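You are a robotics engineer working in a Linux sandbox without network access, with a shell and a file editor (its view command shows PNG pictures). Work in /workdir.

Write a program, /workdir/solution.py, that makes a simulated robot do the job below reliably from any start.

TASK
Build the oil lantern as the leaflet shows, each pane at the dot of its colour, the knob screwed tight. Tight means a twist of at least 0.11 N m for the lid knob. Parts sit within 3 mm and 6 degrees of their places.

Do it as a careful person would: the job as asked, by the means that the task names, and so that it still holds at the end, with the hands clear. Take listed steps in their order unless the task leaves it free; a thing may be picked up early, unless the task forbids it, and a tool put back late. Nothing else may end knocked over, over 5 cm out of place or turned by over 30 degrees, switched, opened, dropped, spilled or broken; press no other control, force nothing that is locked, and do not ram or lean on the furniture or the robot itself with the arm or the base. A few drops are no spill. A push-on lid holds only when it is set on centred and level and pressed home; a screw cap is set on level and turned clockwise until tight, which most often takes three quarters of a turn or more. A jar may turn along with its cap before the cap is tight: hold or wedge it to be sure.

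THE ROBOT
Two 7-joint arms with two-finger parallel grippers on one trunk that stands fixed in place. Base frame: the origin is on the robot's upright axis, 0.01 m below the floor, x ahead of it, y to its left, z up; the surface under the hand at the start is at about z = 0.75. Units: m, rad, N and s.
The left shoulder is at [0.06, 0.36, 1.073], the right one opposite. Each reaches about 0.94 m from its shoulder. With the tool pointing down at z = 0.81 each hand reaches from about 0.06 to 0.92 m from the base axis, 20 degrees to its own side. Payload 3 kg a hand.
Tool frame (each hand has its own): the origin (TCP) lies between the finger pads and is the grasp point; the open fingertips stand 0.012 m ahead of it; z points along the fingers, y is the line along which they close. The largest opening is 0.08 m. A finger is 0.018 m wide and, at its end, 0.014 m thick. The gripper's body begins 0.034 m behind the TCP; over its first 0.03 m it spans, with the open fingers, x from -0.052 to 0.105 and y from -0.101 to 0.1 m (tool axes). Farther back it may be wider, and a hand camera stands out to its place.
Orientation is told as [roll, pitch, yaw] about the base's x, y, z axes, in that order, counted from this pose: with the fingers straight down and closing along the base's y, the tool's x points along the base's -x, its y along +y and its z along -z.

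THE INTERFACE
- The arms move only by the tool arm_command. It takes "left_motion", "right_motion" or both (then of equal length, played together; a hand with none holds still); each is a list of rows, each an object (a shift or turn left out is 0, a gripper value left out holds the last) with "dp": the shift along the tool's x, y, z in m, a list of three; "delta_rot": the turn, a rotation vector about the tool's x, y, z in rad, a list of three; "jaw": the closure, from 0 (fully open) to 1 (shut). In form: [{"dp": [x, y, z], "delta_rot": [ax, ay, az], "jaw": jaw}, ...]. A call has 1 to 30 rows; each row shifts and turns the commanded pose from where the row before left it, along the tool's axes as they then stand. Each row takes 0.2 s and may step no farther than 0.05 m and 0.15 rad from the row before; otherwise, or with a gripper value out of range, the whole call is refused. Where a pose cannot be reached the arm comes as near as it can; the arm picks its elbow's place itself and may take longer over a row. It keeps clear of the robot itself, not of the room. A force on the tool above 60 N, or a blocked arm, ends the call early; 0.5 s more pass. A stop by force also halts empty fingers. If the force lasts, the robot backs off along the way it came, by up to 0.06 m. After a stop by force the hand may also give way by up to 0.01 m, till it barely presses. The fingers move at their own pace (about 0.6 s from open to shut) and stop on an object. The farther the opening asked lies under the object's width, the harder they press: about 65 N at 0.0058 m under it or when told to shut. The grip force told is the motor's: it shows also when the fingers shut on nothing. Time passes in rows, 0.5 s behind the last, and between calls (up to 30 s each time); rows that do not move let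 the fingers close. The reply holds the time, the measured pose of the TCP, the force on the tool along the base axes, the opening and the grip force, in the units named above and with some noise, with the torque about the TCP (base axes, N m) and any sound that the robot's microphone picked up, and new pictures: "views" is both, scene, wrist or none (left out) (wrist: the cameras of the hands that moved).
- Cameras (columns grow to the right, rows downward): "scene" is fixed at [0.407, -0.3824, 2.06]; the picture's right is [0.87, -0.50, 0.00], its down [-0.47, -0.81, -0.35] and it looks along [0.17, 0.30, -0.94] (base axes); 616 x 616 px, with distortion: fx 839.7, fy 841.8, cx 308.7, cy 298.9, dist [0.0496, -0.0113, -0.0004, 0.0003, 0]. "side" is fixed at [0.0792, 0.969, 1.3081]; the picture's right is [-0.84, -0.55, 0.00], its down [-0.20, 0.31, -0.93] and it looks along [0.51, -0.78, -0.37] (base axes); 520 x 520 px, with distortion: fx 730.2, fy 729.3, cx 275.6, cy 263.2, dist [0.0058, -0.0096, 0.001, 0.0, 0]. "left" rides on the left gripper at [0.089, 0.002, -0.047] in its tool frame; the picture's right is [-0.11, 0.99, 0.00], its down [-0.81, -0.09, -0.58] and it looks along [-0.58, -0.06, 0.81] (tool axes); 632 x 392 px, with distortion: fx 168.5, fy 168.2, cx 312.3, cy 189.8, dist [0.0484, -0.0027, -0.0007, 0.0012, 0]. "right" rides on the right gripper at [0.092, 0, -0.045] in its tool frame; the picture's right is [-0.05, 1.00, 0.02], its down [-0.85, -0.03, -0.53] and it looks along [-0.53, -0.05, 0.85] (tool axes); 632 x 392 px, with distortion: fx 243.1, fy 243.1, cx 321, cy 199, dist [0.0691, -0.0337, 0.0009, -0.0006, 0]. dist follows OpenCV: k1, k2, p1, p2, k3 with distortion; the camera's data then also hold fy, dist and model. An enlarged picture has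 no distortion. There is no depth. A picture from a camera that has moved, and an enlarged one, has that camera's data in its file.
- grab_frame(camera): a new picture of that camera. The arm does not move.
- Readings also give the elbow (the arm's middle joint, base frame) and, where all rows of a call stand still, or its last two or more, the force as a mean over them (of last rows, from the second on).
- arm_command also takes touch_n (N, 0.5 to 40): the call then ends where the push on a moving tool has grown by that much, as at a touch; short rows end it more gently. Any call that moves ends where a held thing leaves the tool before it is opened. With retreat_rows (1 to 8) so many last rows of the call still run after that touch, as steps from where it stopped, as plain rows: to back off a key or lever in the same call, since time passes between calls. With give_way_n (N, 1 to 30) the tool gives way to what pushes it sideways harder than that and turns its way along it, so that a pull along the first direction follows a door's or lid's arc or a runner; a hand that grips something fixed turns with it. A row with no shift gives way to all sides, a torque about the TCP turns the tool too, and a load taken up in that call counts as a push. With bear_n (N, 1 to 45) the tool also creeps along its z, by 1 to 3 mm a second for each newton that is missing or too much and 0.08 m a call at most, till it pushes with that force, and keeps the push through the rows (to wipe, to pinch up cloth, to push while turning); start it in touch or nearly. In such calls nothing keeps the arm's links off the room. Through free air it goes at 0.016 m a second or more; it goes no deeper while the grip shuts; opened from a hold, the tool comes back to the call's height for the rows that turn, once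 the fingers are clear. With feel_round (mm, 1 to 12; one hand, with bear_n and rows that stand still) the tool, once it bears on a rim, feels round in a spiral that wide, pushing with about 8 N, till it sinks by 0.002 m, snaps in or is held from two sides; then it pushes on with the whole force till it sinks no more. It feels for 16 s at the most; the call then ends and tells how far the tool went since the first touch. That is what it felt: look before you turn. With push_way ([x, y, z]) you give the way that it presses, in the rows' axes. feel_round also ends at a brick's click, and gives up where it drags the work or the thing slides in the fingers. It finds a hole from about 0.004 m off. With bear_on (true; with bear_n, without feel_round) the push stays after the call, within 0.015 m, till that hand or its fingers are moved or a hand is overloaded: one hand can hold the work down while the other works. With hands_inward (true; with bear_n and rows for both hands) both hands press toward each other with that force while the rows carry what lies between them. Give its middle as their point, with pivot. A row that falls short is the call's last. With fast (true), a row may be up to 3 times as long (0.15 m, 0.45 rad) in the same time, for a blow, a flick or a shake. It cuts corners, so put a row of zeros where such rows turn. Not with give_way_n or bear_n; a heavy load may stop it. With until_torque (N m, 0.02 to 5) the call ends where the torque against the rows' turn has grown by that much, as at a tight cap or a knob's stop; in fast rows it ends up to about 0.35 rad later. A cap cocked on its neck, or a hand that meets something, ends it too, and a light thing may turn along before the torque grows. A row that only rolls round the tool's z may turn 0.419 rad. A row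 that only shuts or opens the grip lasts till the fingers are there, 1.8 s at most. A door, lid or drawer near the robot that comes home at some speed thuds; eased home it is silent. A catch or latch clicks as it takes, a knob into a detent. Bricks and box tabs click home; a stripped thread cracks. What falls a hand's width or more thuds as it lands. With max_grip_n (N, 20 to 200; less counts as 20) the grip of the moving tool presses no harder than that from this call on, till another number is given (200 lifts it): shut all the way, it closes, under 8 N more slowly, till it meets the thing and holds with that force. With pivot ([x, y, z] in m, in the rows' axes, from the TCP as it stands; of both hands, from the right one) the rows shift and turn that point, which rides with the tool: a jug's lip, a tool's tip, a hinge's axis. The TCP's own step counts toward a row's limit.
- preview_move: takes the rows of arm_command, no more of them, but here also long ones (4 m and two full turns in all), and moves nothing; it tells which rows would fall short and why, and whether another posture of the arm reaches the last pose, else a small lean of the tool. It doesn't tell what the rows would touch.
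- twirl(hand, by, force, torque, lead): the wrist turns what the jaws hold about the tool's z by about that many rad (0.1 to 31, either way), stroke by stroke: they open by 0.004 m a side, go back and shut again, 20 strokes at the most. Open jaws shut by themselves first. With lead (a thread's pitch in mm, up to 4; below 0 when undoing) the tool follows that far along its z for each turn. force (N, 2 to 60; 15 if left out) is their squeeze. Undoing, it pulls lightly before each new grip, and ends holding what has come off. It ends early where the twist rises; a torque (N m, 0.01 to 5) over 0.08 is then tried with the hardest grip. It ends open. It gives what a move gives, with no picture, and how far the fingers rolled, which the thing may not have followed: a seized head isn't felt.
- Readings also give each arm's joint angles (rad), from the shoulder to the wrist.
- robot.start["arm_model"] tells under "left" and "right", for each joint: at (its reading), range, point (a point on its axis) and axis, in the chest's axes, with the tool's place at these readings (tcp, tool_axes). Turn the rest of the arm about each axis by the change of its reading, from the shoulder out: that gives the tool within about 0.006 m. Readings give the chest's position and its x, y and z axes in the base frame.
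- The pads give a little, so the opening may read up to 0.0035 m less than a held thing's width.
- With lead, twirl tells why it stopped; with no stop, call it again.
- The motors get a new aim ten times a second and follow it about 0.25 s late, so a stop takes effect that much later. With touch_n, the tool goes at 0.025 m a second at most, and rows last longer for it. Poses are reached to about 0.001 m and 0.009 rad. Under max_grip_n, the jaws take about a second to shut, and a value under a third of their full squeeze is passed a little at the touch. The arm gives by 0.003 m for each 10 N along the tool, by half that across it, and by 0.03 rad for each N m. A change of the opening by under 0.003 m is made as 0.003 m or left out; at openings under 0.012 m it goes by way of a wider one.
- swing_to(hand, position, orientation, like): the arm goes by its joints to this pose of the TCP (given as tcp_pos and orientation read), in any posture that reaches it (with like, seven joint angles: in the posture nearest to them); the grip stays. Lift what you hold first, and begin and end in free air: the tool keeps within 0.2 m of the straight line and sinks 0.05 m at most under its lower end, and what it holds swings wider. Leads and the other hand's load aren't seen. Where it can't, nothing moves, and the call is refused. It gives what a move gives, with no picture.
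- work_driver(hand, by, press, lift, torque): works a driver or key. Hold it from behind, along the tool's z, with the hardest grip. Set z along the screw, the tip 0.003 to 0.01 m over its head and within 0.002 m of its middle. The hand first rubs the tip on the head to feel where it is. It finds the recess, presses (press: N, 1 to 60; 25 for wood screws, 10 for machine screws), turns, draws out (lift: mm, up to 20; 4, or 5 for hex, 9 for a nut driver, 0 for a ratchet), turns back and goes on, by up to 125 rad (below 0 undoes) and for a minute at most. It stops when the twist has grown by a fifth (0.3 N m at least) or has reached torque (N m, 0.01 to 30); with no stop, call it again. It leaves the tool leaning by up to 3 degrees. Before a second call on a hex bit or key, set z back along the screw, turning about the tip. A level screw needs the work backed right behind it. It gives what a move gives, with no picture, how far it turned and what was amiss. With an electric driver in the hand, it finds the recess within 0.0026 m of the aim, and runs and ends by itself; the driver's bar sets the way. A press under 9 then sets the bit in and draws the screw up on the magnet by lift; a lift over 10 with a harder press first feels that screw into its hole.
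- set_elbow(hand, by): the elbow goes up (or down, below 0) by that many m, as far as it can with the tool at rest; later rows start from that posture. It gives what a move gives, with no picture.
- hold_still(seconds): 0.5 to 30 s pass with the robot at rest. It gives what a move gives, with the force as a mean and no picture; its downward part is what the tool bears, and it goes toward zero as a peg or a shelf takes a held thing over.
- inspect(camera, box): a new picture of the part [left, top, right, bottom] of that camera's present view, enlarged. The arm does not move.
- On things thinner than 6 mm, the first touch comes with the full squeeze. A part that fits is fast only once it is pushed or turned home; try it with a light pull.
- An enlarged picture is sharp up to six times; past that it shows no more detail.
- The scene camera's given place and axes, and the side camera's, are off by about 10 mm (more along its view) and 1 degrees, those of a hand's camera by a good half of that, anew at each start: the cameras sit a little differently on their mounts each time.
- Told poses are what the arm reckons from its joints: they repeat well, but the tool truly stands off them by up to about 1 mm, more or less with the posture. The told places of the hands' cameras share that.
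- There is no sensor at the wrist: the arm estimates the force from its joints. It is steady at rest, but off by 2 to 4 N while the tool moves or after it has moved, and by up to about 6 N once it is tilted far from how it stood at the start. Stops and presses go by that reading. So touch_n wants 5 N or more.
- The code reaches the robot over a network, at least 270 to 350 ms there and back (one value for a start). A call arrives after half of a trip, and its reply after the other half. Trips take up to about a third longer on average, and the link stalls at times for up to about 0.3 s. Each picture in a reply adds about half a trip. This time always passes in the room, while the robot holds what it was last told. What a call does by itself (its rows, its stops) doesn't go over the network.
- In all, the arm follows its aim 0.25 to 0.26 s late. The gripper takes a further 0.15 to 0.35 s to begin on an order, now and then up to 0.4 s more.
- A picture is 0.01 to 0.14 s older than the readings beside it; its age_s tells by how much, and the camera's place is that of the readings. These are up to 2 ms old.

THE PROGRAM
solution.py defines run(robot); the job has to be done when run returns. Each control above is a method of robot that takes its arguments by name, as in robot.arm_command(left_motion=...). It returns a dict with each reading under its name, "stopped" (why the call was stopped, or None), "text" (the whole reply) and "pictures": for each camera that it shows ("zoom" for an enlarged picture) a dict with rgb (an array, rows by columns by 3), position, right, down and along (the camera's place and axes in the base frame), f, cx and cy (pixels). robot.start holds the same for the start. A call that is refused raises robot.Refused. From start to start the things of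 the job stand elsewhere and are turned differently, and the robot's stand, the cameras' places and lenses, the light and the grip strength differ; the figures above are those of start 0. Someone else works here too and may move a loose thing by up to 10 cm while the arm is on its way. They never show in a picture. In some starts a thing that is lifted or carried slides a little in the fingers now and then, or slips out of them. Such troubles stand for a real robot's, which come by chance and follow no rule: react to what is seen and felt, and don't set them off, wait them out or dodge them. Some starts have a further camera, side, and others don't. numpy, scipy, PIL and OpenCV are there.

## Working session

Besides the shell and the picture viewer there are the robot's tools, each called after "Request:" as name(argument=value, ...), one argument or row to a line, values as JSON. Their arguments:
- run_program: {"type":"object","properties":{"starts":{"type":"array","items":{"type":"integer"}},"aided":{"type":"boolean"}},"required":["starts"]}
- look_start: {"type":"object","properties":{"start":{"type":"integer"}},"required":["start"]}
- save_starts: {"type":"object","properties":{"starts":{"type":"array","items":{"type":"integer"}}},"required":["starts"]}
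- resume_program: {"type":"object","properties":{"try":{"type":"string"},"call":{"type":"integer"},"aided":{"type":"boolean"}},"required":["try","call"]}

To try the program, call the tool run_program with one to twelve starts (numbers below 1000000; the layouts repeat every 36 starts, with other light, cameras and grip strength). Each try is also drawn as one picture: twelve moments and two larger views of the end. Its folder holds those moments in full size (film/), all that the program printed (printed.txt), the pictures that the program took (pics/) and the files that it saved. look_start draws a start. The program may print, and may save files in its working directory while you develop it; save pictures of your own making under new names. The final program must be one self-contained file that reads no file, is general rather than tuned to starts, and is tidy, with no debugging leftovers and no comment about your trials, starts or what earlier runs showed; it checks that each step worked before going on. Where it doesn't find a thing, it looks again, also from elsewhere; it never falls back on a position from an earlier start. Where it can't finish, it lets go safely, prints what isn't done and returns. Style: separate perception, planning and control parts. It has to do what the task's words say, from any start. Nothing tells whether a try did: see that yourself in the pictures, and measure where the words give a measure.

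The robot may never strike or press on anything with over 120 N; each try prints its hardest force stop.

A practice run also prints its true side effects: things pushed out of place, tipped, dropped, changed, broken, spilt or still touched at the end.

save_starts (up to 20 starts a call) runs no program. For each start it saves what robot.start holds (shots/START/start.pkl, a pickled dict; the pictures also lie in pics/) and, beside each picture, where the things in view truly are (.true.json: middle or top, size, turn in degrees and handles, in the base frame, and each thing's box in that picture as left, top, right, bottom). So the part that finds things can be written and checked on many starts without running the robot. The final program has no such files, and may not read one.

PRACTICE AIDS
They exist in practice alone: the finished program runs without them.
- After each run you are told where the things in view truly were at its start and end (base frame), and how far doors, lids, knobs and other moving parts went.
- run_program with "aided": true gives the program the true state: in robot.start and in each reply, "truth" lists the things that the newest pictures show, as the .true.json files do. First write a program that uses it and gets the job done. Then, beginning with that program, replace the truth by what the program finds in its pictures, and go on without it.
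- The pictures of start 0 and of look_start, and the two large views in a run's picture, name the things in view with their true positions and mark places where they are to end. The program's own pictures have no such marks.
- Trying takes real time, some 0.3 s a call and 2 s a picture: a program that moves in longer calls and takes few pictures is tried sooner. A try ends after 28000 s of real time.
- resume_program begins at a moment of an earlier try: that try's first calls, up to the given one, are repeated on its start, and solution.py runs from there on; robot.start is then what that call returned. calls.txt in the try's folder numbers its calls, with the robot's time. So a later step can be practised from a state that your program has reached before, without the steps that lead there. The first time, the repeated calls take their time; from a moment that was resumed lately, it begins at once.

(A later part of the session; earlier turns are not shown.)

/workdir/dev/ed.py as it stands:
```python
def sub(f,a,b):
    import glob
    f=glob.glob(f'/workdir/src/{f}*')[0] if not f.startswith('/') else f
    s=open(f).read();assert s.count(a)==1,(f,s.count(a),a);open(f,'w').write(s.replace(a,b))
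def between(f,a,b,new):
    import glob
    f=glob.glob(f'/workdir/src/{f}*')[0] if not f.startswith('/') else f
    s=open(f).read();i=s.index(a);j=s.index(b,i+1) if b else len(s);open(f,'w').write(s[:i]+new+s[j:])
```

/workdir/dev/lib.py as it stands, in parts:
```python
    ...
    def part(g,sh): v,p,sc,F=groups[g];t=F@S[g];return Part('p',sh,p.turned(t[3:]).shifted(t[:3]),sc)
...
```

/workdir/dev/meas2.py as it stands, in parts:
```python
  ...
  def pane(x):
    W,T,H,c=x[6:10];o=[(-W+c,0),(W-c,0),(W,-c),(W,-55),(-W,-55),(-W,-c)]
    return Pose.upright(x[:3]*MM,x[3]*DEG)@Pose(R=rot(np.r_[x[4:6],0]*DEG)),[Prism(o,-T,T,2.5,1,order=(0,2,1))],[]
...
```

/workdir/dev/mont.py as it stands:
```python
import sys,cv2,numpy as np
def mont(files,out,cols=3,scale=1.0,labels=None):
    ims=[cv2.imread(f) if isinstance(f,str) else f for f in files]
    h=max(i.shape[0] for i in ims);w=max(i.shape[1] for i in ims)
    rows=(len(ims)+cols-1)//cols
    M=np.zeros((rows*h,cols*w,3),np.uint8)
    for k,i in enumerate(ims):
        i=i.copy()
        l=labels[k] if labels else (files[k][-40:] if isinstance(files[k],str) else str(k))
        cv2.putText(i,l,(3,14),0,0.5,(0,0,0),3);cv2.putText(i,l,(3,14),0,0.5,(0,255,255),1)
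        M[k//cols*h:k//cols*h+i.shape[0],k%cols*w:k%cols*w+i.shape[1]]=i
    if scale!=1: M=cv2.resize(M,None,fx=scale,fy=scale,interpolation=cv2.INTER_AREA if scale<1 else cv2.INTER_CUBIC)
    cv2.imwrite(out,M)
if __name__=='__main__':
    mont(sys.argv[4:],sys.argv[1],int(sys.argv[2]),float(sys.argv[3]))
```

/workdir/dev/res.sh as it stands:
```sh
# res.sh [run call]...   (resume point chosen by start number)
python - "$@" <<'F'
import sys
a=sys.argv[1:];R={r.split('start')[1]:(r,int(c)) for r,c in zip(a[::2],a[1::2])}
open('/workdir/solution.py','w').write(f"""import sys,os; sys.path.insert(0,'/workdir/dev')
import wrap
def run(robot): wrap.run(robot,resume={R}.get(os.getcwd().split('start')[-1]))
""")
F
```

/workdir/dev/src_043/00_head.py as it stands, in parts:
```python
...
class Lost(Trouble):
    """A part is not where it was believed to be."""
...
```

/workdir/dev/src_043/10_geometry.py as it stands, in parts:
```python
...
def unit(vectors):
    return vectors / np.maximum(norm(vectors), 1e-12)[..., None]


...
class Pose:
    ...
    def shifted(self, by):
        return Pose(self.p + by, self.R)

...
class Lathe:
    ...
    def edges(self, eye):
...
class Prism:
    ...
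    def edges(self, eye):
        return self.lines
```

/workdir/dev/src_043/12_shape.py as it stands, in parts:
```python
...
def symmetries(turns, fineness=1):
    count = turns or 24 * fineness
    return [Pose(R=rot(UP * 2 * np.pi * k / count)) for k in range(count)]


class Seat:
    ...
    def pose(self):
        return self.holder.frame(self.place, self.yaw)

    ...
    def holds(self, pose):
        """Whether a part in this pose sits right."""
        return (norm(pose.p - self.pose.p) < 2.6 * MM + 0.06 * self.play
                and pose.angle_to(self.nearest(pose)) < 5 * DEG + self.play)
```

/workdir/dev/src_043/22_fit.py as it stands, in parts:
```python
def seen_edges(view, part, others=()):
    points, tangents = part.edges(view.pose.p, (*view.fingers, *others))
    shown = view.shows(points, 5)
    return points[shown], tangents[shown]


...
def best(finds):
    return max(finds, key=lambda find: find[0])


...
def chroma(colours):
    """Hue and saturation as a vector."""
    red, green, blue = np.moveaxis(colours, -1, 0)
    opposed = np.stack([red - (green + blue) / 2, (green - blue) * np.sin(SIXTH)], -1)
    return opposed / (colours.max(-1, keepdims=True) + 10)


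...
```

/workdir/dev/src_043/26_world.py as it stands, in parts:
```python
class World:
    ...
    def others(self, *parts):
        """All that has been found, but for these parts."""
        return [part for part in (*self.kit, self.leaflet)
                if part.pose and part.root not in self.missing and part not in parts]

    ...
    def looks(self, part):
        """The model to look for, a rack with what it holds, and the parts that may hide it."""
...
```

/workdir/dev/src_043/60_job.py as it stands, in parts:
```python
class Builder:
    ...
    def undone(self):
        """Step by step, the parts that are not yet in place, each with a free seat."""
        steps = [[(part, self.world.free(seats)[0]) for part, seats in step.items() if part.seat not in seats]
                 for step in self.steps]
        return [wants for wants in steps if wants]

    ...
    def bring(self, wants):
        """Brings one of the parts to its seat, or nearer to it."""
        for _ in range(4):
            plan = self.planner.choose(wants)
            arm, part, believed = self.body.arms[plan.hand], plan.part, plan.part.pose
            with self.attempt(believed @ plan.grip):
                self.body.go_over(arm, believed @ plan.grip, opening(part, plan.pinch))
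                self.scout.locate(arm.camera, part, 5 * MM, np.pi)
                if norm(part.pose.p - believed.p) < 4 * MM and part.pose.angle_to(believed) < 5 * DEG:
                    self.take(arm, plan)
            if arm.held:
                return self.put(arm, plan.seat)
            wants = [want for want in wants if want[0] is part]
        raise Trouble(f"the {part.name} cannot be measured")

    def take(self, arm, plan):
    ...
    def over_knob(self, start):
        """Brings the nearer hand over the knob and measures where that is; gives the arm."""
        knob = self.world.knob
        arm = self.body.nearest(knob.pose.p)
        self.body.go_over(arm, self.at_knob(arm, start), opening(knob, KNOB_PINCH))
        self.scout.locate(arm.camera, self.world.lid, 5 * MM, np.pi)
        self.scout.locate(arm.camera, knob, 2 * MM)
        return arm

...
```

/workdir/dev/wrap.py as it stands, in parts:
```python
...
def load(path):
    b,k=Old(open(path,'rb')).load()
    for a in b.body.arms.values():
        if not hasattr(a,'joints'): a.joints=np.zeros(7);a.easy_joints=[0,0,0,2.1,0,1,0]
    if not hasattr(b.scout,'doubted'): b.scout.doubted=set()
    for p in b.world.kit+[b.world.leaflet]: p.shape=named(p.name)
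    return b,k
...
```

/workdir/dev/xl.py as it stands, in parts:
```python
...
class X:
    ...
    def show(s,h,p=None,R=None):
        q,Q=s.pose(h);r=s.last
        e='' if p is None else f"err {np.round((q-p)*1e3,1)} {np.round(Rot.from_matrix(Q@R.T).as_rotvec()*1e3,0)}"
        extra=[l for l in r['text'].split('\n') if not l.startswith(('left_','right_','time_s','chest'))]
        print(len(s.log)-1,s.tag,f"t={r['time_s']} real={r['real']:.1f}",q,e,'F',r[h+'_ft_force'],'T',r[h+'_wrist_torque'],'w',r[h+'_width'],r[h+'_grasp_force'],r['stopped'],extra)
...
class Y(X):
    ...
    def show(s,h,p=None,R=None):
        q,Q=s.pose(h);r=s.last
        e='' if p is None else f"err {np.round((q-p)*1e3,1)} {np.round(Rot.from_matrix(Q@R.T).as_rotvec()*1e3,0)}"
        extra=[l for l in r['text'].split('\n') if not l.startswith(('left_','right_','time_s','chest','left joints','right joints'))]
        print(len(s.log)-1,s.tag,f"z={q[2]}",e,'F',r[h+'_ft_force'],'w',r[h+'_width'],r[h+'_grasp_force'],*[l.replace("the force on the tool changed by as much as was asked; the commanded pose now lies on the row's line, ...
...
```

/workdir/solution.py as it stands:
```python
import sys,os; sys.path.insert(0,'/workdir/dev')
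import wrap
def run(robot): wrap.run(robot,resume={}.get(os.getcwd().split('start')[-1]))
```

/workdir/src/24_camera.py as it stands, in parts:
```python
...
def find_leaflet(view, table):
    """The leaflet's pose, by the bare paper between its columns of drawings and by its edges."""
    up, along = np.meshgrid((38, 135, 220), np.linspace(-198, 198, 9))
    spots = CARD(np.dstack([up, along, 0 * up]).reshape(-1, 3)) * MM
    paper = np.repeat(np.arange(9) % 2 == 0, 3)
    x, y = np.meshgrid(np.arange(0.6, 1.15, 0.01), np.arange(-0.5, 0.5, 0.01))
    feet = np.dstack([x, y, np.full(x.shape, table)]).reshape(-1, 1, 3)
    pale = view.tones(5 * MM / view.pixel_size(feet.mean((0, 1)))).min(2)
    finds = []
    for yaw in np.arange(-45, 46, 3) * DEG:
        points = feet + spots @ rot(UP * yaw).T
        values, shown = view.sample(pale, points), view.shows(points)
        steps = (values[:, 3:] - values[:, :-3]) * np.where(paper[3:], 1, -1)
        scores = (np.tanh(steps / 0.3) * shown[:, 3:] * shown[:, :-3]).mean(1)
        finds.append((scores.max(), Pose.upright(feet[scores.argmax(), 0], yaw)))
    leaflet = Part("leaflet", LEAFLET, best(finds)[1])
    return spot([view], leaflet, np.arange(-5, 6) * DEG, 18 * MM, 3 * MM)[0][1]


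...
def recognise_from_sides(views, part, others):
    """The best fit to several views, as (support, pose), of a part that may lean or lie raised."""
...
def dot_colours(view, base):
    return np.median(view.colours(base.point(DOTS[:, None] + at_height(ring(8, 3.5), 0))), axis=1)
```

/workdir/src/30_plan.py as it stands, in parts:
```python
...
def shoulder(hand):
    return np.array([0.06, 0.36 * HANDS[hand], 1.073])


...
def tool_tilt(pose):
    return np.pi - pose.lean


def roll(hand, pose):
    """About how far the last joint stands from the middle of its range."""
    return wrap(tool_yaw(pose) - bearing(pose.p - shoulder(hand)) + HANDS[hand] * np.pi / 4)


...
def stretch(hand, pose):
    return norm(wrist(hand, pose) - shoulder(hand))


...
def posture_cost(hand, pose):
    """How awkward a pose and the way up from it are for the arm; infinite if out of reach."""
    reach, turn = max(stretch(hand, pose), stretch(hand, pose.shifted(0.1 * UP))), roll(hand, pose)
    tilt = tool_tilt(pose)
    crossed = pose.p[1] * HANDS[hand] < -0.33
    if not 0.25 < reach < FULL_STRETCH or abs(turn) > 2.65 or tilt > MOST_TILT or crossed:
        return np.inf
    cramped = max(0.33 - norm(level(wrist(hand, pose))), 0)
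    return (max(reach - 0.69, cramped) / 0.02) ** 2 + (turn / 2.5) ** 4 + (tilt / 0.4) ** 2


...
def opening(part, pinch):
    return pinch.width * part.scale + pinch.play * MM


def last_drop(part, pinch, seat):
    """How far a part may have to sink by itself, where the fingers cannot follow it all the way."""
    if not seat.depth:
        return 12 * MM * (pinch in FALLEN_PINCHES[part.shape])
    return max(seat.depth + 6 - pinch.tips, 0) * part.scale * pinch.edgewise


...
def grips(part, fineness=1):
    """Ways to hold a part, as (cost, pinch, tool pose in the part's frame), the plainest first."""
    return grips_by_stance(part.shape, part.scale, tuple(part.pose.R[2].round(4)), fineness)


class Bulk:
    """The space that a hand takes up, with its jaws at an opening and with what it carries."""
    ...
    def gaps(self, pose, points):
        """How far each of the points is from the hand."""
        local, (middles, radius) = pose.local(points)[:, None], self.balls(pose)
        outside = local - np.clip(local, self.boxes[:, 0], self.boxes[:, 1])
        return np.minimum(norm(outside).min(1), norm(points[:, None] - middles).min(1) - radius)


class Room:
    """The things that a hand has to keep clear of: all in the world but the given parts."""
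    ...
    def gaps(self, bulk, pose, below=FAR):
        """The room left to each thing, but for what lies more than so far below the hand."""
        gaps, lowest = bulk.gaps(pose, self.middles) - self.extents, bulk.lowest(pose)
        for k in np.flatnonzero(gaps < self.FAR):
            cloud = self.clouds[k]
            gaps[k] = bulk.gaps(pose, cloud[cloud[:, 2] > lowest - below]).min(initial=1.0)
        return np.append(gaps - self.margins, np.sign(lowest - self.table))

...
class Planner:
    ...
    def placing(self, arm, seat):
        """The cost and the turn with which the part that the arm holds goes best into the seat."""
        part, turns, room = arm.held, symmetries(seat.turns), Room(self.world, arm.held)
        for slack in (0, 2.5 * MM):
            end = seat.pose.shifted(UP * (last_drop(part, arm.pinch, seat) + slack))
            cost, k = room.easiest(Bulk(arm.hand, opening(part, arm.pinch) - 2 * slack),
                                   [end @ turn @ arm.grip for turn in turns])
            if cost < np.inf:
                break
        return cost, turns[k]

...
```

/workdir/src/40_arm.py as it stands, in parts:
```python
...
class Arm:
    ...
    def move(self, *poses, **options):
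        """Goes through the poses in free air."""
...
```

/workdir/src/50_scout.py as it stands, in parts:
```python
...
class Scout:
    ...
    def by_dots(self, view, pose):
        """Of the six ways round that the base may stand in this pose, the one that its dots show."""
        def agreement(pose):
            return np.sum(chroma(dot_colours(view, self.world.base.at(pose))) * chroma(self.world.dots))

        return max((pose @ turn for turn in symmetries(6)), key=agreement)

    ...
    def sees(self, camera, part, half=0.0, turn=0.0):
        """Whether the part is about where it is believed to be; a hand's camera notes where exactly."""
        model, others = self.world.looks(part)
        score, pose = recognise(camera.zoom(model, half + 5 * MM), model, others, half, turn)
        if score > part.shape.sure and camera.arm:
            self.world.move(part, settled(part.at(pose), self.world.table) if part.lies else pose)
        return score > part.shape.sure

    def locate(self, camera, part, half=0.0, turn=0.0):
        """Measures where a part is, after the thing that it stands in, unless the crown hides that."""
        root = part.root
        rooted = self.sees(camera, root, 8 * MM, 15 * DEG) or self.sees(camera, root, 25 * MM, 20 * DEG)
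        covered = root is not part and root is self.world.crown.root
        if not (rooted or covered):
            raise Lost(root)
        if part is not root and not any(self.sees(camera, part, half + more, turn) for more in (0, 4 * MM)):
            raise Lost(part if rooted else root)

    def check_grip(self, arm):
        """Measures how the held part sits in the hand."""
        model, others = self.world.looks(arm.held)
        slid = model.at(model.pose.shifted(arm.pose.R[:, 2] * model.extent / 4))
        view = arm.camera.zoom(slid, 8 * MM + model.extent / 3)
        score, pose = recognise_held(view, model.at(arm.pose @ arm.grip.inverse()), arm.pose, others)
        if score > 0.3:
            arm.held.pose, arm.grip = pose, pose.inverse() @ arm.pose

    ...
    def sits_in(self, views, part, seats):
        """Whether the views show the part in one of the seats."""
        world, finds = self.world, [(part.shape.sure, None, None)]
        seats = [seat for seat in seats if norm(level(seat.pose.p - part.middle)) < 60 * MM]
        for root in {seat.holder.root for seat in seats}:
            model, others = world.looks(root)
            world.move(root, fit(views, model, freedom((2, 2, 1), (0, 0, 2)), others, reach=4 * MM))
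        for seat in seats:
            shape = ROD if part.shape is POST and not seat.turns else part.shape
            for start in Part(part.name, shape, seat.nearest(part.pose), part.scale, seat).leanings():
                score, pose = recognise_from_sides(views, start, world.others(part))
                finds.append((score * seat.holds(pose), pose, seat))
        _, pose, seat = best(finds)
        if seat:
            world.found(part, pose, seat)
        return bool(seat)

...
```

```bash
cd /workdir && grep -h "PLAN .*pane" runs/046_start144/log.txt | head -8 | cut -c1-120; grep -h "PLAN .*pane" runs/033_start36/log.txt | cut -c1-120; cd dev; cat > t31.py <<'E'
from lib import *
import wrap as W
b,_=W.load('/workdir/runs/046_start144/snap/541.pkl');w=b.world
(part,seat),=b.undone()[0];room=Room(w,part);names=[p.name for p in w.others(part)]+['table']
print(seat.pose.p,seat.pose.yaw/DEG)
def why(bulk,pose):
    g=room.gaps(bulk,pose,0);return f'{max(stretch(bulk.hand,pose),stretch(bulk.hand,pose.shifted(.1*UP))):.3f} r{roll(bulk.hand,pose):+.1f} {g.min()/MM:.0f}{names[g.argmin()][:4]}'
for cost,pinch,grip in grips(part):
  for hand in HANDS:
    bulk=Bulk(hand,opening(part,pinch))
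    for t in symmetries(2):
      a=part.pose@t@grip
      for u in symmetries(2):
        e=seat.pose.shifted(UP*last_drop(part,pinch,seat))@u@grip
        if posture_cost(hand,a)+posture_cost(hand,e)<14 and not (pinch.edgewise and hand=='left'): print(hand,pinch.width,pinch.tips,round(tool_tilt(a)/DEG),'|',why(bulk,a),'|',why(bulk,e),round(posture_cost(hand,a)+posture_cost(hand,e),1))
E
python t31.py | head -50; cd ../runs/046_start144/ov; python ../../../dev/mont.py /tmp/a.png 3 0.7 247.jpg 248.jpg 249.jpg
```

```text
336   632 PLAN orange pane right cost 1.9 w2.8 tilt 0 roll 0.6 at [ 0.751 -0.111  0.755] -> base 0.1s
362   687 PLAN yellow pane right cost 2.5 w2.8 tilt 7 roll 0.6 at [ 0.784 -0.106  0.755] -> base 0.1s
387   731 PLAN purple pane right cost 3.4 w2.8 tilt 0 roll 0.6 at [ 0.817 -0.1    0.755] -> base 0.1s
412   773 PLAN blue pane right cost 13.4 w49.3 tilt 22 roll -0.9 at [ 0.883 -0.089  0.755] -> pane rack 1.0s
442   819 PLAN blue pane right cost 3.2 w2.8 tilt 7 roll 0.6 at [ 0.753 -0.111  0.755] -> base 0.1s
446   828 PLAN blue pane right cost 3.4 w2.8 tilt 9 roll 0.6 at [ 0.748 -0.111  0.755] -> base 0.1s
471   870 PLAN red pane right cost 17.5 w49.3 tilt 37 roll 2.2 at [ 0.914 -0.084  0.755] -> pane rack 0.7s
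495   908 PLAN red pane right cost 1.4 w2.8 tilt 0 roll 0.6 at [ 0.749 -0.111  0.755] -> base 0.1s
390   728 PLAN orange pane right cost 1.9 w2.8 tilt 0 roll 0.6 at [ 0.751 -0.111  0.755] -> base 0.1s
418   788 PLAN yellow pane right cost 2.5 w2.8 tilt 8 roll 0.6 at [ 0.784 -0.106  0.755] -> base 0.1s
443   835 PLAN purple pane right cost 3.7 w2.8 tilt 0 roll 0.6 at [ 0.817 -0.1    0.755] -> base 0.1s
466   875 PLAN blue pane right cost 13.7 w49.3 tilt 23 roll -0.9 at [ 0.884 -0.089  0.755] -> pane rack 0.8s
490   915 PLAN blue pane right cost 3.3 w2.8 tilt 7 roll 0.6 at [ 0.75  -0.11   0.755] -> base 0.1s
513   960 PLAN red pane right cost 17.9 w49.3 tilt 38 roll 2.2 at [ 0.917 -0.084  0.755] -> pane rack 0.5s
546  1012 PLAN red pane right cost 1.5 w2.8 tilt 0 roll 0.6 at [ 0.75  -0.11   0.755] -> base 0.0s
569  1055 PLAN green pane right cost 23.6 w49.3 tilt 15 roll -0.9 at [ 0.85  -0.095  0.755] -> base 0.3s
[0.768 0.064 0.767] 105.77460224397088
left 2.8 58 9 | 0.715 r-0.0 0post | 0.667 r-0.1 6post 1.8
left 2.8 58 16 | 0.699 r-0.0 0post | 0.650 r-0.1 4post 1.1
left 2.8 58 23 | 0.686 r-0.0 0post | 0.637 r-0.1 2post 1.9
left 2.8 58 30 | 0.674 r-0.0 0post | 0.626 r-0.1 1post 3.4
left 2.8 58 38 | 0.666 r-0.0 0post | 0.617 r-0.1 0post 5.4
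left 2.8 58 45 | 0.660 r-0.1 0post | 0.611 r-0.1 0post 7.7
left 2.8 66 9 | 0.715 r-0.0 0post | 0.667 r-0.1 12post 1.8
left 2.8 58 53 | 0.656 r-0.1 0base | 0.607 r-0.1 0post 10.5
left 2.8 66 16 | 0.698 r-0.0 0post | 0.651 r-0.1 10post 1.1
left 2.8 66 23 | 0.684 r-0.0 0post | 0.636 r-0.1 9post 1.9
right 49.3 64 20 | 0.579 r-1.0 10post | 0.692 r-1.0 57pane 1.2
right 49.3 64 10 | 0.684 r+2.2 5post | 0.692 r-1.0 57pane 1.2
right 49.3 64 10 | 0.684 r-1.0 5post | 0.692 r+2.1 57pane 1.1
right 49.3 64 20 | 0.579 r+2.2 10post | 0.692 r+2.1 57pane 2.2
left 2.8 66 30 | 0.673 r-0.0 0post | 0.625 r-0.1 7post 3.4
right 49.3 64 27 | 0.561 r-1.0 14post | 0.668 r-1.1 55pane 2.4
right 49.3 64 18 | 0.714 r+2.2 5post | 0.668 r-1.1 55pane 3.6
right 49.3 64 18 | 0.714 r-1.0 5post | 0.668 r+2.1 55pane 3.5
right 49.3 64 27 | 0.561 r+2.2 14post | 0.668 r+2.1 55pane 3.4
left 2.8 66 38 | 0.664 r-0.0 0post | 0.616 r-0.1 5post 5.4
right 49.3 64 35 | 0.548 r-1.0 15post | 0.647 r-1.1 8post 4.1
right 49.3 64 35 | 0.548 r+2.2 15post | 0.647 r+2.1 53pane 5.1
left 2.8 66 45 | 0.658 r-0.1 0post | 0.610 r-0.1 4post 7.7
right 2.8 66 45 | 0.677 r-2.6 0post | 0.716 r+0.5 3post 10.6
right 2.8 66 45 | 0.623 r+0.6 67oran | 0.716 r+0.5 3post 9.5
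right 2.8 66 45 | 0.623 r-2.5 67oran | 0.716 r-2.6 3post 11.7
right 2.8 66 45 | 0.677 r+0.6 1post | 0.716 r-2.6 3post 10.7
right 49.3 64 42 | 0.540 r-1.0 15post | 0.633 r-1.1 0post 6.1
right 49.3 64 42 | 0.540 r+2.2 15post | 0.633 r+2.1 71cand 7.1
left 2.8 66 53 | 0.653 r-0.1 0base | 0.605 r-0.1 0post 10.5
right 49.3 64 50 | 0.536 r-1.0 15post | 0.624 r-1.1 0post 8.6
right 49.3 64 50 | 0.536 r+2.2 15post | 0.624 r+2.1 63cand 9.6
right 49.3 64 57 | 0.537 r-1.0 15post | 0.618 r-1.1 0post 11.5
right 49.3 64 57 | 0.537 r+2.2 15post | 0.618 r+2.1 6post 12.5
```

View /tmp/a.png

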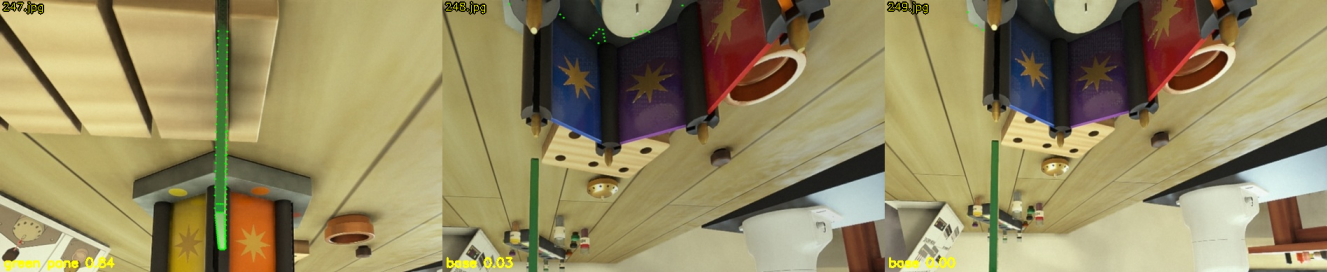

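```bash
cd /workdir && F() { awk -v a=$2 -v b=$3 '$1>=a && $1<=b' runs/046_start$1/log.txt | grep -v "settle\|elbow\|---" | sed -E 's/ +/ /g' | cut -c1-${4:-130}; echo; }; F 144 650 670 200;  F 154 688 712 160; F 148 618 640
```

```text
657 1187 #256 side base 0.20 d[0.2 1.4 0.4] r[ 0.6 -1.6 1. ] 5.0s
657 1187 #257 side base 0.20 d[0.2 1.4 0.4] r[ 0.6 -1.6 1. ] 5.0s
657 1187 #258 side base 0.20 d[0.2 1.4 0.4] r[ 0.6 -1.6 1. ] 5.0s
657 1187 ROUND base False False [0.72 0.05 0.75] 0 [0.17, 0.11, 0.2, 0.09, 0.09, 0.19, 0.09, 0.11, 0.09, 0.09, 0.17, 0.1] 5s
657 1187 TROUBLE recover the base is not where it was
660 1199 #259 see crown 0.79 d[-0. 0. 0.2] r[-0. -0. 0.] 0.1s
661 1199 #260 see post rack 0.82 d[-0.2 0.5 -0.1] r[-0. 0. 0.] 0.0s
662 1199 #261 see lid 0.84 d[ 0. 0. -0.1] r[-0. 0. 0.] 0.1s
663 1199 #262 see bowl 0.74 d[ 0.1 0. -0. ] r[-0. 0. 0.] 0.1s
664 1199 #263 see knob 0.93 d[ 0. 0.1 -0. ] r[ 0. 0. -0.] 0.1s
667 1208 #264 see base 0.08 d[-0.1 -0.2 -0. ] r[ 0. -0. 1.2] 0.1s
668 1208 #265 see base 0.12 d[-7.4 7.3 -0. ] r[-0. -0. 3.6] 0.1s
669 1208 #266 see base 0.07 d[ 0.1 -4.9 -0. ] r[ 0. 0. 15.3] 0.1s
670 1208 #267 see base 0.07 d[ 2.8 -2.7 0. ] r[ 0. 0. -2.6] 0.1s

688 1342 #253 see base 0.79 d[ 0.7 1.1 -0. ] r[ 0. 0. -0.] 0.1s
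689 1342 #254 see lid 0.81 d[-0.5 -0.6 -0.6] r[0.2 0.2 0.1] 0.2s
690 1342 #255 held knob 0.88 d[ 0.1 -0.1 0.2] r[0. 0. 0.] 0.2s
691 1346 reached [0. 0.8 0.7] [-0.2 0.3 0.1]
692 1346 #256 see base 0.81 d[ 0.1 -0.4 -0. ] r[ 0. 0. -0.] 0.1s
693 1346 #257 see lid 0.88 d[ 0. 0.1 -0.1] r[-0. -0.1 0. ] 0.0s
694 1346 #258 held knob 0.89 d[ 0. -0. -0.] r[ 0. 0. -0.] 0.2s
698 1354 ! left [0.6483, 0.0284, 0.9046] [-1.4, 1.6, 1.9] 0.0234 stopped in row 8 (left hand): touch
698 1354 touched [0.6 0.5 8.1] [ 0.1 -0.2 0.1]
699 1372 ! left [0.6502, 0.0295, 0.9011] [-3.7, 1.9, 8.6] 0.0234 the left tool went since the first touch: [0.0019, 0.0013, -0.0032]
703 1376 #259 see base 0.82 d[ 0.1 0.2 -0. ] r[-0. 0. -0.] 0.1s
704 1376 #260 see knob 0.09 d[ 0.8 -0.4 0.1] r[ 0. 0. -0.] 0.0s
705 1376 #261 see knob 0.74 d[3.3 0.7 0.1] r[ 0. -0. 0.] 0.1s
705 1376 TROUBLE put the knob is not where it was
711 1394 #262 side knob 0.27 d[ 0.7 -0.7 0.8] r[ 1. -2.3 0.9] 306.5s
711 1394 #263 side knob 0.27 d[ 0.7 -0.7 0.8] r[ 1. -2.3 0.9] 306.5s
711 1394 #264 side knob 0.27 d[ 0.7 -0.7 0.8] r[ 1. -2.3 0.9] 306.5s
711 1394 ROUND knob False False [0.651 0.029 0.884] 0 [0.22, 0.06, 0.05, 0.01, 0.09, 0.13, 0.0, 0.16, 0.09, 0.03, 0.11, 0.09, 0.09, 0.27, 0.12, 0.03, 0.1, 0.09,
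711 1394 TROUBLE recover the knob is not where it was

618 1113 #244 see base 0.83 d[-0.2 0. 0. ] r[-0. 0. -0.1] 0.1s
619 1113 #245 see lid 0.88 d[-0. 0. -0.] r[0. 0. 0.] 0.0s
620 1113 #246 held knob 0.88 d[-0. 0. -0.] r[0. 0. 0.] 0.2s
622 1119 ! left [0.6435, -0.077, 0.8972] [-3.0, -0.4, 2.0] 0.0221 stopped in row 7 (left hand): touch
622 1119 touched [ 0.2 -0.5 8.1] [0. 0.2 0.2]
623 1136 ! left [0.6426, -0.077, 0.8926] [-1.9, -2.2, 7.8] 0.0221 the left tool went since the first touch: [-0.001, 0.0002, 0.0]
627 1141 #247 see base 0.82 d[ 0.3 0.2 -0. ] r[-0. 0. -0.] 0.1s
628 1141 #248 see knob 0.18 d[0.7 0.2 0. ] r[-0. 0. 0.] 0.0s
629 1141 #249 see knob 0.81 d[ 2.4 -1.2 0. ] r[-0. 0. 0.] 0.1s
629 1141 TROUBLE put the knob is not where it was
637 1168 #250 side knob 0.84 d[ 2. -1.3 0.4] r[ 0.7 0.2 -0. ] 0.3s
637 1168 #251 side knob 0.84 d[ 2. -1.3 0.4] r[ 0.7 0.2 -0. ] 0.3s
637 1168 #252 side knob 0.84 d[ 2. -1.3 0.4] r[ 0.7 0.2 -0. ] 0.3s
637 1168 ROUND knob True True [ 0.646 -0.077 0.878] 1 [0.84] 0s
```

```bash
cd /workdir && F() { awk -v a=$2 -v b=$3 '$1>=a && $1<=b' runs/046_start$1/log.txt | grep -v "settle\|elbow\|---\| side \|reached" | sed -E 's/ +/ /g' | cut -c1-${4:-120}; echo; }; F 153 304 324; F 163 458 478; F 156 126 275; grep -h "see lid" runs/046_start148/log.txt | sed -n 6,9p | cut -c1-90
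```

```text
304 608 #118 see post 0.68 d[-0.3 0.1 -0.1] r[ 0.3 0.3 -16.5] 0.8s
304 608 PLAN post right cost 0.6 w18.4 tilt 0 roll 1.0 at [ 0.705 -0.322 0.753] -> base 0.0s
306 612 #119 see post rack 0.63 d[-0.4 -0.3 -0.1] r[ 0. -0. -0.1] 0.1s
307 612 #120 see post 0.74 d[0.5 0.1 0. ] r[ 0.1 -0. 0.4] 0.8s
309 616 #121 see post 0.72 d[ 0.1 0.1 -0.1] r[ 0.1 0.1 -0.2] 0.2s
312 621 shut post 18.2
314 624 ! right [0.7058, -0.3225, 0.9422] [0.7, 0.3, -2.1] 0.0 stopped in row 4 (right hand): the held thing left the to
314 624 TROUBLE put the post is not where it was
320 636 ROUND post True True [ 0.707 -0.323 0.754] 1 [0.03, 0.44] 1s
320 636 PLAN post right cost 1.3 w18.4 tilt 0 roll 0.2 at [ 0.705 -0.274 0.754] -> base 0.2s
322 643 #125 see post rack 0.56 d[ 0.1 0.3 -0. ] r[-0. 0. 0.2] 0.1s
323 643 #126 see post 0.76 d[-0.3 0.3 -0.2] r[ 0.4 -0.2 -15.2] 0.8s
323 643 PLAN post right cost 1.2 w18.4 tilt 0 roll -0.1 at [ 0.704 -0.273 0.754] -> base 0.1s

458 884 #169 see base 0.81 d[ 0.3 -0.1 -0. ] r[-0. -0. -0.] 0.1s
459 884 #170 see red pane 0.84 d[ 0.1 -0.4 -0.1] r[ 0.1 -0.1 -0. ] 0.0s
459 884 PLACED red pane [ 0.1 -0.4 -0.1] base
459 884 PLAN purple pane right cost 2.5 w2.8 tilt 0 roll 0.4 at [ 0.672 -0.164 0.752] -> base 0.2s
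461 888 #171 see pane rack 0.74 d[-0.3 0.2 -0. ] r[ 0. 0. -0.] 0.1s
462 888 #172 see purple pane 0.89 d[-0.1 0.1 0. ] r[ 0.1 -0. -0. ] 0.4s
464 892 #173 see purple pane 0.89 d[-0.1 -0. -0. ] r[ 0.1 -0.1 -0. ] 0.1s
467 898 shut purple pane 2.9
469 901 ! right [0.6721, -0.1636, 0.9598] [-0.5, 1.5, 3.0] 0.0 stopped in row 4 (right hand): the held thing left the to
469 901 TROUBLE put the purple pane is not where it was
475 913 ROUND purple pane True True [ 0.671 -0.163 0.752] 4 [0.28, 0.26, 0.09, 0.55, 0.09] 1s
475 913 PLAN green pane left cost 3.0 w2.8 tilt 8 roll -0.2 at [ 0.636 -0.16 0.752] -> base 0.2s

127 282 #54 see cup 0.88 d[ 1.4 1.7 -0.4] r[ 0. 0. -0.] 0.1s
129 288 #55 see cup 0.84 d[-0.1 -0.2 -0.2] r[0. 0. 0.] 0.1s
132 293 shut cup 42.6
134 298 ! left [0.7924, 0.1464, 0.9038] [-0.2, 2.3, -0.2] 0.0077 heard: thud stopped in row 12 (left hand): the held thi
134 298 TROUBLE put the cup is not where it was
153 383 ROUND cup False False [0.793 0.146 0.874] 2 [0.4, 0.28, 0.26, 0.25, 0.26, 0.26, 0.2, 0.15, 0.16, 0.16, 0.18, 0.1
153 383 TROUBLE recover the cup is not where it was
156 390 #59 see crown 0.81 d[-0. 0. 0.] r[-0. 0. 0.] 0.0s
157 390 #60 see lid 0.06 d[-4.8 -1.8 -0. ] r[-0. -0. 0.2] 0.1s
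158 390 #61 see bowl 0.81 d[ 0. 0. -0.] r[-0. -0. -0.] 0.1s
159 390 #62 see candle 0.98 d[-0. -0. -0.] r[-0. 0. -0.] 0.1s
160 390 #63 see knob 0.96 d[ 0.1 -0. -0. ] r[ 0. -0. 0.] 0.1s
161 390 #64 see lid 0.83 d[ 0.6 0.4 -0.1] r[-0. 0. 1.] 0.1s
162 390 #65 see cup 0.51 d[ 0.8 -1.4 0. ] r[-0. -0. -0.] 0.1s
163 390 #66 see cup 0.07 d[-3.9 1.8 -0. ] r[-0. -0. -0.] 0.1s
164 390 #67 see cup 0.11 d[-5.5 -5.1 -0. ] r[-0. 0. 0.] 0.1s
165 390 #68 see cup 0.18 d[1.1 4.8 0. ] r[ 0. -0. 3.8] 0.1s
166 390 #69 see cup 0.46 d[ 0.4 -0.2 0. ] r[ 0. -0. 6.] 0.1s
167 390 #70 see cup 0.15 d[-1.1 1.4 -0. ] r[ 0. -0. 3.1] 0.1s
168 390 #71 see cup 0.48 d[1.1 3.8 0. ] r[ 0. -0. -0.9] 0.1s
169 390 #72 see cup 0.17 d[-2.6 1. -0. ] r[ 0. -0. -0.1] 0.1s
170 390 #73 see cup 0.89 d[-2. -2.9 0. ] r[-0. 0. 16.4] 0.1s
183 485 ROUND cup True False [ 0.828 -0.044 0.757] 180 [0.69, 0.39, 0.33, 0.21, 0.23, 0.23, 0.18, 0.19, 0.2, 0.23, 0.24,
183 485 PLAN cup right cost 15.9 w43.9 tilt 30 roll 1.8 at [ 0.828 -0.044 0.757] -> table 39.6s
186 526 #77 see cup 0.95 d[ 0.3 -0.1 0.1] r[ 0. 0. 13.1] 0.1s
186 526 PLAN cup right cost 10.6 w43.9 tilt 15 roll -0.6 at [ 0.828 -0.044 0.757] -> table 21.8s
188 554 #78 see cup 0.74 d[-0.4 0.5 -0.1] r[ 0. 0. -0.] 0.1s
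190 560 #79 see cup 0.76 d[ 0.1 -0.2 -0.3] r[-0. 0. 0.] 0.1s
192 566 ! right [0.827, -0.0445, 0.7493] [-0.3, 0.0, 1.4] 0.0619 stopped in row 14 (right hand): touch
193 568 shut cup 43.8
197 577 #80 held cup 0.73 d[ 0.2 -0.3 -0.9] r[ 0.1 -0. -0.2] 0.2s
199 584 #81 held cup 0.81 d[-0. -0.1 0. ] r[ 0. -0. -0.2] 0.1s
207 594 #82 see cup 0.38 d[ 2.5 -2.5 -0. ] r[ 0. -0. 0.5] 0.1s
208 594 #83 see cup 0.39 d[ 2.5 -2.3 -0. ] r[ 0. -0. 0.6] 0.1s
208 594 TROUBLE put the cup is not where it was
210 605 ! right [0.3461, -0.2348, 0.9621] [-1.6, 2.3, -0.2] 0.0619 right hand out of reach, approached as far as the arm
211 606 ! right [0.3461, -0.2434, 0.9655] [-0.7, 1.1, -0.4] 0.0619 right hand out of reach, approached as far as the arm
212 608 ! right [0.346, -0.2528, 0.9694] [0.6, 2.5, 1.5] 0.0619 right hand out of reach, approached as far as the arm ca
213 609 ! right [0.345, -0.2625, 0.9728] [-0.3, 1.9, 0.8] 0.0619 right hand out of reach, approached as far as the arm c
214 611 ! right [0.3432, -0.2823, 0.9796] [0.5, 1.9, 1.8] 0.0619 right hand out of reach, approached as far as the arm c
215 613 ! right [0.3344, -0.3261, 0.993] [-0.2, 1.4, 1.5] 0.0619 right hand out of reach, approached as far as the arm c
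227 645 ROUND cup True False [0.44 0.309 0.756] 90 [0.6, 0.76, 0.43, 0.42, 0.69, 0.42, 0.27, 0.22, 0.24, 0.15, 0.25, 0.2
227 645 PLAN cup left cost 5.6 w43.9 tilt 45 roll 0.9 at [0.44 0.309 0.756] -> table 3.7s
229 656 #87 see cup 0.74 d[-0.6 0.2 0. ] r[-0. -0. -0.1] 0.1s
231 661 #88 see cup 0.73 d[ 0.1 -0.2 -0.1] r[-0. -0. 0.1] 0.1s
236 670 shut cup 43.1
239 677 #89 held cup 0.34 d[ 0. -7.3 -7.7] r[-4.8 0. 0. ] 1.3s
241 685 #90 held cup 0.31 d[ 0. -0. -0.] r[-0. 0. 0.1] 1.1s
245 692 ! left [0.4495, 0.3158, 0.7632] [0.5, 0.7, -0.1] 0.0464 stopped in row 6 (left hand): touch
245 692 touched [ 0.2 -0.4 1.3] [-0.1 -0.1 -0.3]
251 698 #91 see cup 0.19 d[ 0.1 0.3 -0.1] r[0. 0. 0.] 0.1s
252 698 #92 see cup 0.18 d[0.4 0.3 0. ] r[-0. 0. 0.] 0.1s
252 698 TROUBLE put the cup is not where it was
266 745 ROUND cup True False [0.452 0.307 0.732] 0 [0.79, 0.81, 0.38, 0.37, 0.38, 0.37, 0.37, 0.37, 0.21, 0.14, 0.15, 0.
266 745 PLAN cup right cost 0.1 w43.9 tilt 0 roll -0.1 at [0.452 0.307 0.732] -> dish 0.1s
271 761 #96 see cup 0.90 d[-1.5 -0.5 -0.3] r[-0. -0. -0.] 0.1s
273 766 #97 see cup 0.91 d[-0.1 -0.4 -0.6] r[-0. 0. -0.] 0.1s

602  1084   #238 see lid 0.84 d[-1.3  0.3 -0.2] r[-0.   0.   0.1]  0.0s
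615  1110   #242 see lid 0.85 d[ 0.1 -0.1  0.2] r[0.1 0.1 0. ]  0.2s
619  1113   #245 see lid 0.88 d[-0.  0. -0.] r[0. 0. 0.]  0.0s
642  1180   #254 see lid 0.91 d[ 2.  -1.7  0.1] r[0.1 0.1 9.7]  0.2s
```

```bash
cd /workdir/dev && cat > e48.py <<'E'
from ed import *
between('50','''    def locate(self''','''    def check_grip''','''    def hidden(self, camera, part):
        """Whether the camera can show only little of the part."""
        outlook = camera.outlook
        shown, _ = seen_edges(outlook, part, self.world.others(part))
        return len(shown) < 0.25 * len(part.edges(outlook.pose.p)[0])

    def locate(self, camera, part, half=0.0, turn=0.0):
        """Measures where a part is, after the thing that it stands on."""
        if part.seat:
            self.locate(camera, part.seat.holder if part.shape is KNOB else part.root, 5 * MM, np.pi)
            there = any(self.sees(camera, part, half + more, turn) for more in (0, 4 * MM))
        else:
            there = (self.sees(camera, part, 8 * MM, 15 * DEG)
                     or (part.shape is BASE and self.hidden(camera, part))
                     or self.sees(camera, part, 25 * MM, 20 * DEG))
        if not there:
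            raise Lost(part)

''')
sub('60','''        self.scout.locate(arm.camera, self.world.lid, 5 * MM, np.pi)
''','')
sub('50','''        finds = []
        for turns, handicap in zip(STANCES[part.shape], (0, 0.05)):
            if not finds or best(finds)[0] < 0.7:''','''        finds = [recognise_from_sides(views, model, others)]
        for turns, handicap in zip(STANCES[part.shape], (0, 0.05)):
            if best(finds)[0] < 0.7:''')
sub('50','''        for root in {seat.holder.root for seat in seats}:
            model, others = world.looks(root)
            world.move(root, fit(''','''        holders = [seat.holder for seat in seats]
        for holder in dict.fromkeys([holder.root for holder in holders] + holders):
            model, others = world.looks(holder)
            world.move(holder, fit(''')
sub('50','''        def agreement(pose):
            return np.sum(chroma(dot_colours(view, self.world.base.at(pose))) * chroma(self.world.dots))

        return max((pose @ turn for turn in symmetries(6)), key=agreement)''','''        def mismatch(pose):
            return -np.sum(chroma(dot_colours(view, base.at(pose))) * chroma(self.world.dots))

        base = self.world.base
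        glazed = any(pane.root is base for pane in self.world.panes)
        return min((pose @ turn for turn in symmetries(6)), key=base.pose.angle_to if glazed else mismatch)''')
sub('50','''"""Of the six ways round that the base may stand in this pose, the one that its dots show."""''','''"""Of the six ways round for the base, the one its dots show; the nearest if panes hide them."""''')
sub('12','< 2.6 * MM + 0.06 * self.play','< 3 * MM + 0.06 * self.play')
sub('30','''            end = seat.pose.shifted(UP * (last_drop(part, arm.pinch, seat) + slack))
''','''            easing = slack * (UP + unit(shoulder(arm.hand) - seat.pose.p))
            end = seat.pose.shifted(UP * last_drop(part, arm.pinch, seat) + easing)
''')
sub('30','''    return (max(reach - 0.69, cramped) / 0.02) ** 2 + (turn / 2.5) ** 4 + (tilt / 0.4) ** 2''','''    camera_low = max(-pose.R[2, 0] - 0.55, 0)
    return (max(reach - 0.69, cramped) / 0.02) ** 2 + (turn / 2.5) ** 4 + (tilt / 0.4) ** 2 + 15 * camera_low''')
sub('60','''                    self.take(arm, plan)
            if arm.held:
                return self.put(arm, plan.seat)
''','''                    self.take(arm, plan)
                    return self.put(arm, plan.seat)
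''')
E
python e48.py && python -c "import lib" && bash res.sh 046_start144 518 046_start154 705 && ls ../runs/046_start154/snap | sort -n | tail -22 | tr '\n' ' '
```

```text
302.pkl 346.pkl 371.pkl 401.pkl 430.pkl 453.pkl 476.pkl 500.pkl 523.pkl 546.pkl 555.pkl 600.pkl 625.pkl 637.pkl 676.pkl 705.pkl 711.pkl 799.pkl 894.pkl 982.pkl 1069.pkl 1159.pkl 
```

Request:
resume_program(
  try="046_start144",
  call=518,
)

```text
start 144: the program ran to its end; ended at 1494 s after 364 calls; force stops 0; side effects: none; picture: runs/047_start144/film.png
truly, at the start (base frame, m): grooved post middle [0.596, 0.243, 0.809], turned 159.0 degrees; grooved post middle [0.597, 0.194, 0.809], turned -118.0 degrees; grooved post middle [0.643, 0.244, 0.809], turned 6.0 degrees; grooved post middle [0.644, 0.195, 0.809], turned -63.0 degrees; grooved post middle [0.69, 0.245, 0.809], turned -175.0 degrees; grooved post middle [0.691, 0.196, 0.809], turned -135.0 degrees; red pane middle [0.917, -0.084, 0.794], turned -81.0 degrees; orange pane middle [0.751, -0.111, 0.794], turned 99.0 degrees; yellow pane middle [0.784, -0.106, 0.794], turned 99.0 degrees; green pane middle [0.851, -0.095, 0.794], turned 99.0 degrees; blue pane middle [0.884, -0.089, 0.794], turned 99.0 degrees; purple pane middle [0.817, -0.1, 0.794], turned -81.0 degrees; drip dish middle [0.826, -0.271, 0.757], turned -64.0 degrees; candle cup middle [0.767, 0.184, 0.761], turned 99.0 degrees; votive candle middle [0.732, 0.353, 0.766], turned -106.0 degrees; lantern crown middle [0.7, -0.326, 0.755], turned -17.0 degrees
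truly, at the end (base frame, m): grooved post middle [0.777, 0.034, 0.806], turned 105.0 degrees; grooved post middle [0.762, 0.09, 0.806], turned 165.0 degrees; grooved post middle [0.736, -0.007, 0.806], turned -75.0 degrees; grooved post middle [0.706, 0.105, 0.806], turned -135.0 degrees; grooved post middle [0.68, 0.008, 0.806], turned -135.0 degrees; grooved post middle [0.665, 0.064, 0.806], turned -75.0 degrees; red pane middle [0.673, 0.036, 0.805], turned -75.0 degrees; orange pane middle [0.708, 0.0, 0.805], turned -15.0 degrees; yellow pane middle [0.756, 0.013, 0.805], turned 45.0 degrees; green pane middle [0.769, 0.061, 0.805], turned 105.0 degrees; blue pane middle [0.735, 0.098, 0.805], turned 165.0 degrees; purple pane middle [0.685, 0.085, 0.805], turned -135.0 degrees; drip dish middle [0.721, 0.05, 0.768], turned 58.0 degrees; candle cup middle [0.72, 0.049, 0.776], turned -126.0 degrees; votive candle middle [0.72, 0.049, 0.785], turned -46.0 degrees; lantern crown middle [0.721, 0.048, 0.851], turned 45.0 degrees
```

Request:
resume_program(
  try="046_start154",
  call=705,
)

```text
start 154: the program ran to its end; ended at 1622 s after 151 calls; force stops 0; side effects: none; picture: runs/048_start154/film.png
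truly, at the start (base frame, m): grooved post middle [0.761, -0.155, 0.799], turned 140.0 degrees; grooved post middle [0.754, -0.103, 0.799], turned -66.0 degrees; grooved post middle [0.711, -0.161, 0.799], turned 165.0 degrees; grooved post middle [0.705, -0.109, 0.799], turned 27.0 degrees; grooved post middle [0.662, -0.167, 0.799], turned 113.0 degrees; grooved post middle [0.655, -0.115, 0.799], turned 145.0 degrees; red pane middle [0.641, 0.214, 0.782], turned -94.0 degrees; orange pane middle [0.749, 0.207, 0.782], turned -94.0 degrees; yellow pane middle [0.677, 0.212, 0.782], turned -94.0 degrees; green pane middle [0.713, 0.209, 0.782], turned -94.0 degrees; blue pane middle [0.569, 0.219, 0.782], turned -94.0 degrees; purple pane middle [0.605, 0.217, 0.782], turned -94.0 degrees; drip dish middle [0.468, 0.371, 0.743], turned -167.0 degrees; candle cup middle [0.492, 0.252, 0.747], turned 172.0 degrees; votive candle middle [0.582, 0.377, 0.752], turned -7.0 degrees; lantern crown middle [0.413, -0.214, 0.74], turned 133.0 degrees
truly, at the end (base frame, m): grooved post middle [0.645, 0.089, 0.795], turned 93.0 degrees; grooved post middle [0.593, 0.056, 0.795], turned 33.0 degrees; grooved post middle [0.652, -0.035, 0.795], turned 153.0 degrees; grooved post middle [0.596, -0.006, 0.795], turned 93.0 degrees; grooved post middle [0.701, 0.061, 0.795], turned 153.0 degrees; grooved post middle [0.704, -0.001, 0.795], turned 94.0 degrees; red pane middle [0.595, 0.025, 0.794], turned -87.0 degrees; orange pane middle [0.624, -0.02, 0.794], turned -27.0 degrees; yellow pane middle [0.678, -0.018, 0.794], turned -147.0 degrees; green pane middle [0.702, 0.03, 0.794], turned -87.0 degrees; blue pane middle [0.673, 0.076, 0.794], turned -27.0 degrees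; purple pane middle [0.619, 0.072, 0.794], turned -147.0 degrees; drip dish middle [0.648, 0.028, 0.755], turned -179.0 degrees; candle cup middle [0.648, 0.029, 0.763], turned 115.0 degrees; votive candle middle [0.648, 0.028, 0.772], turned -18.0 degrees; lantern crown middle [0.648, 0.027, 0.843], turned 153.0 degrees
```

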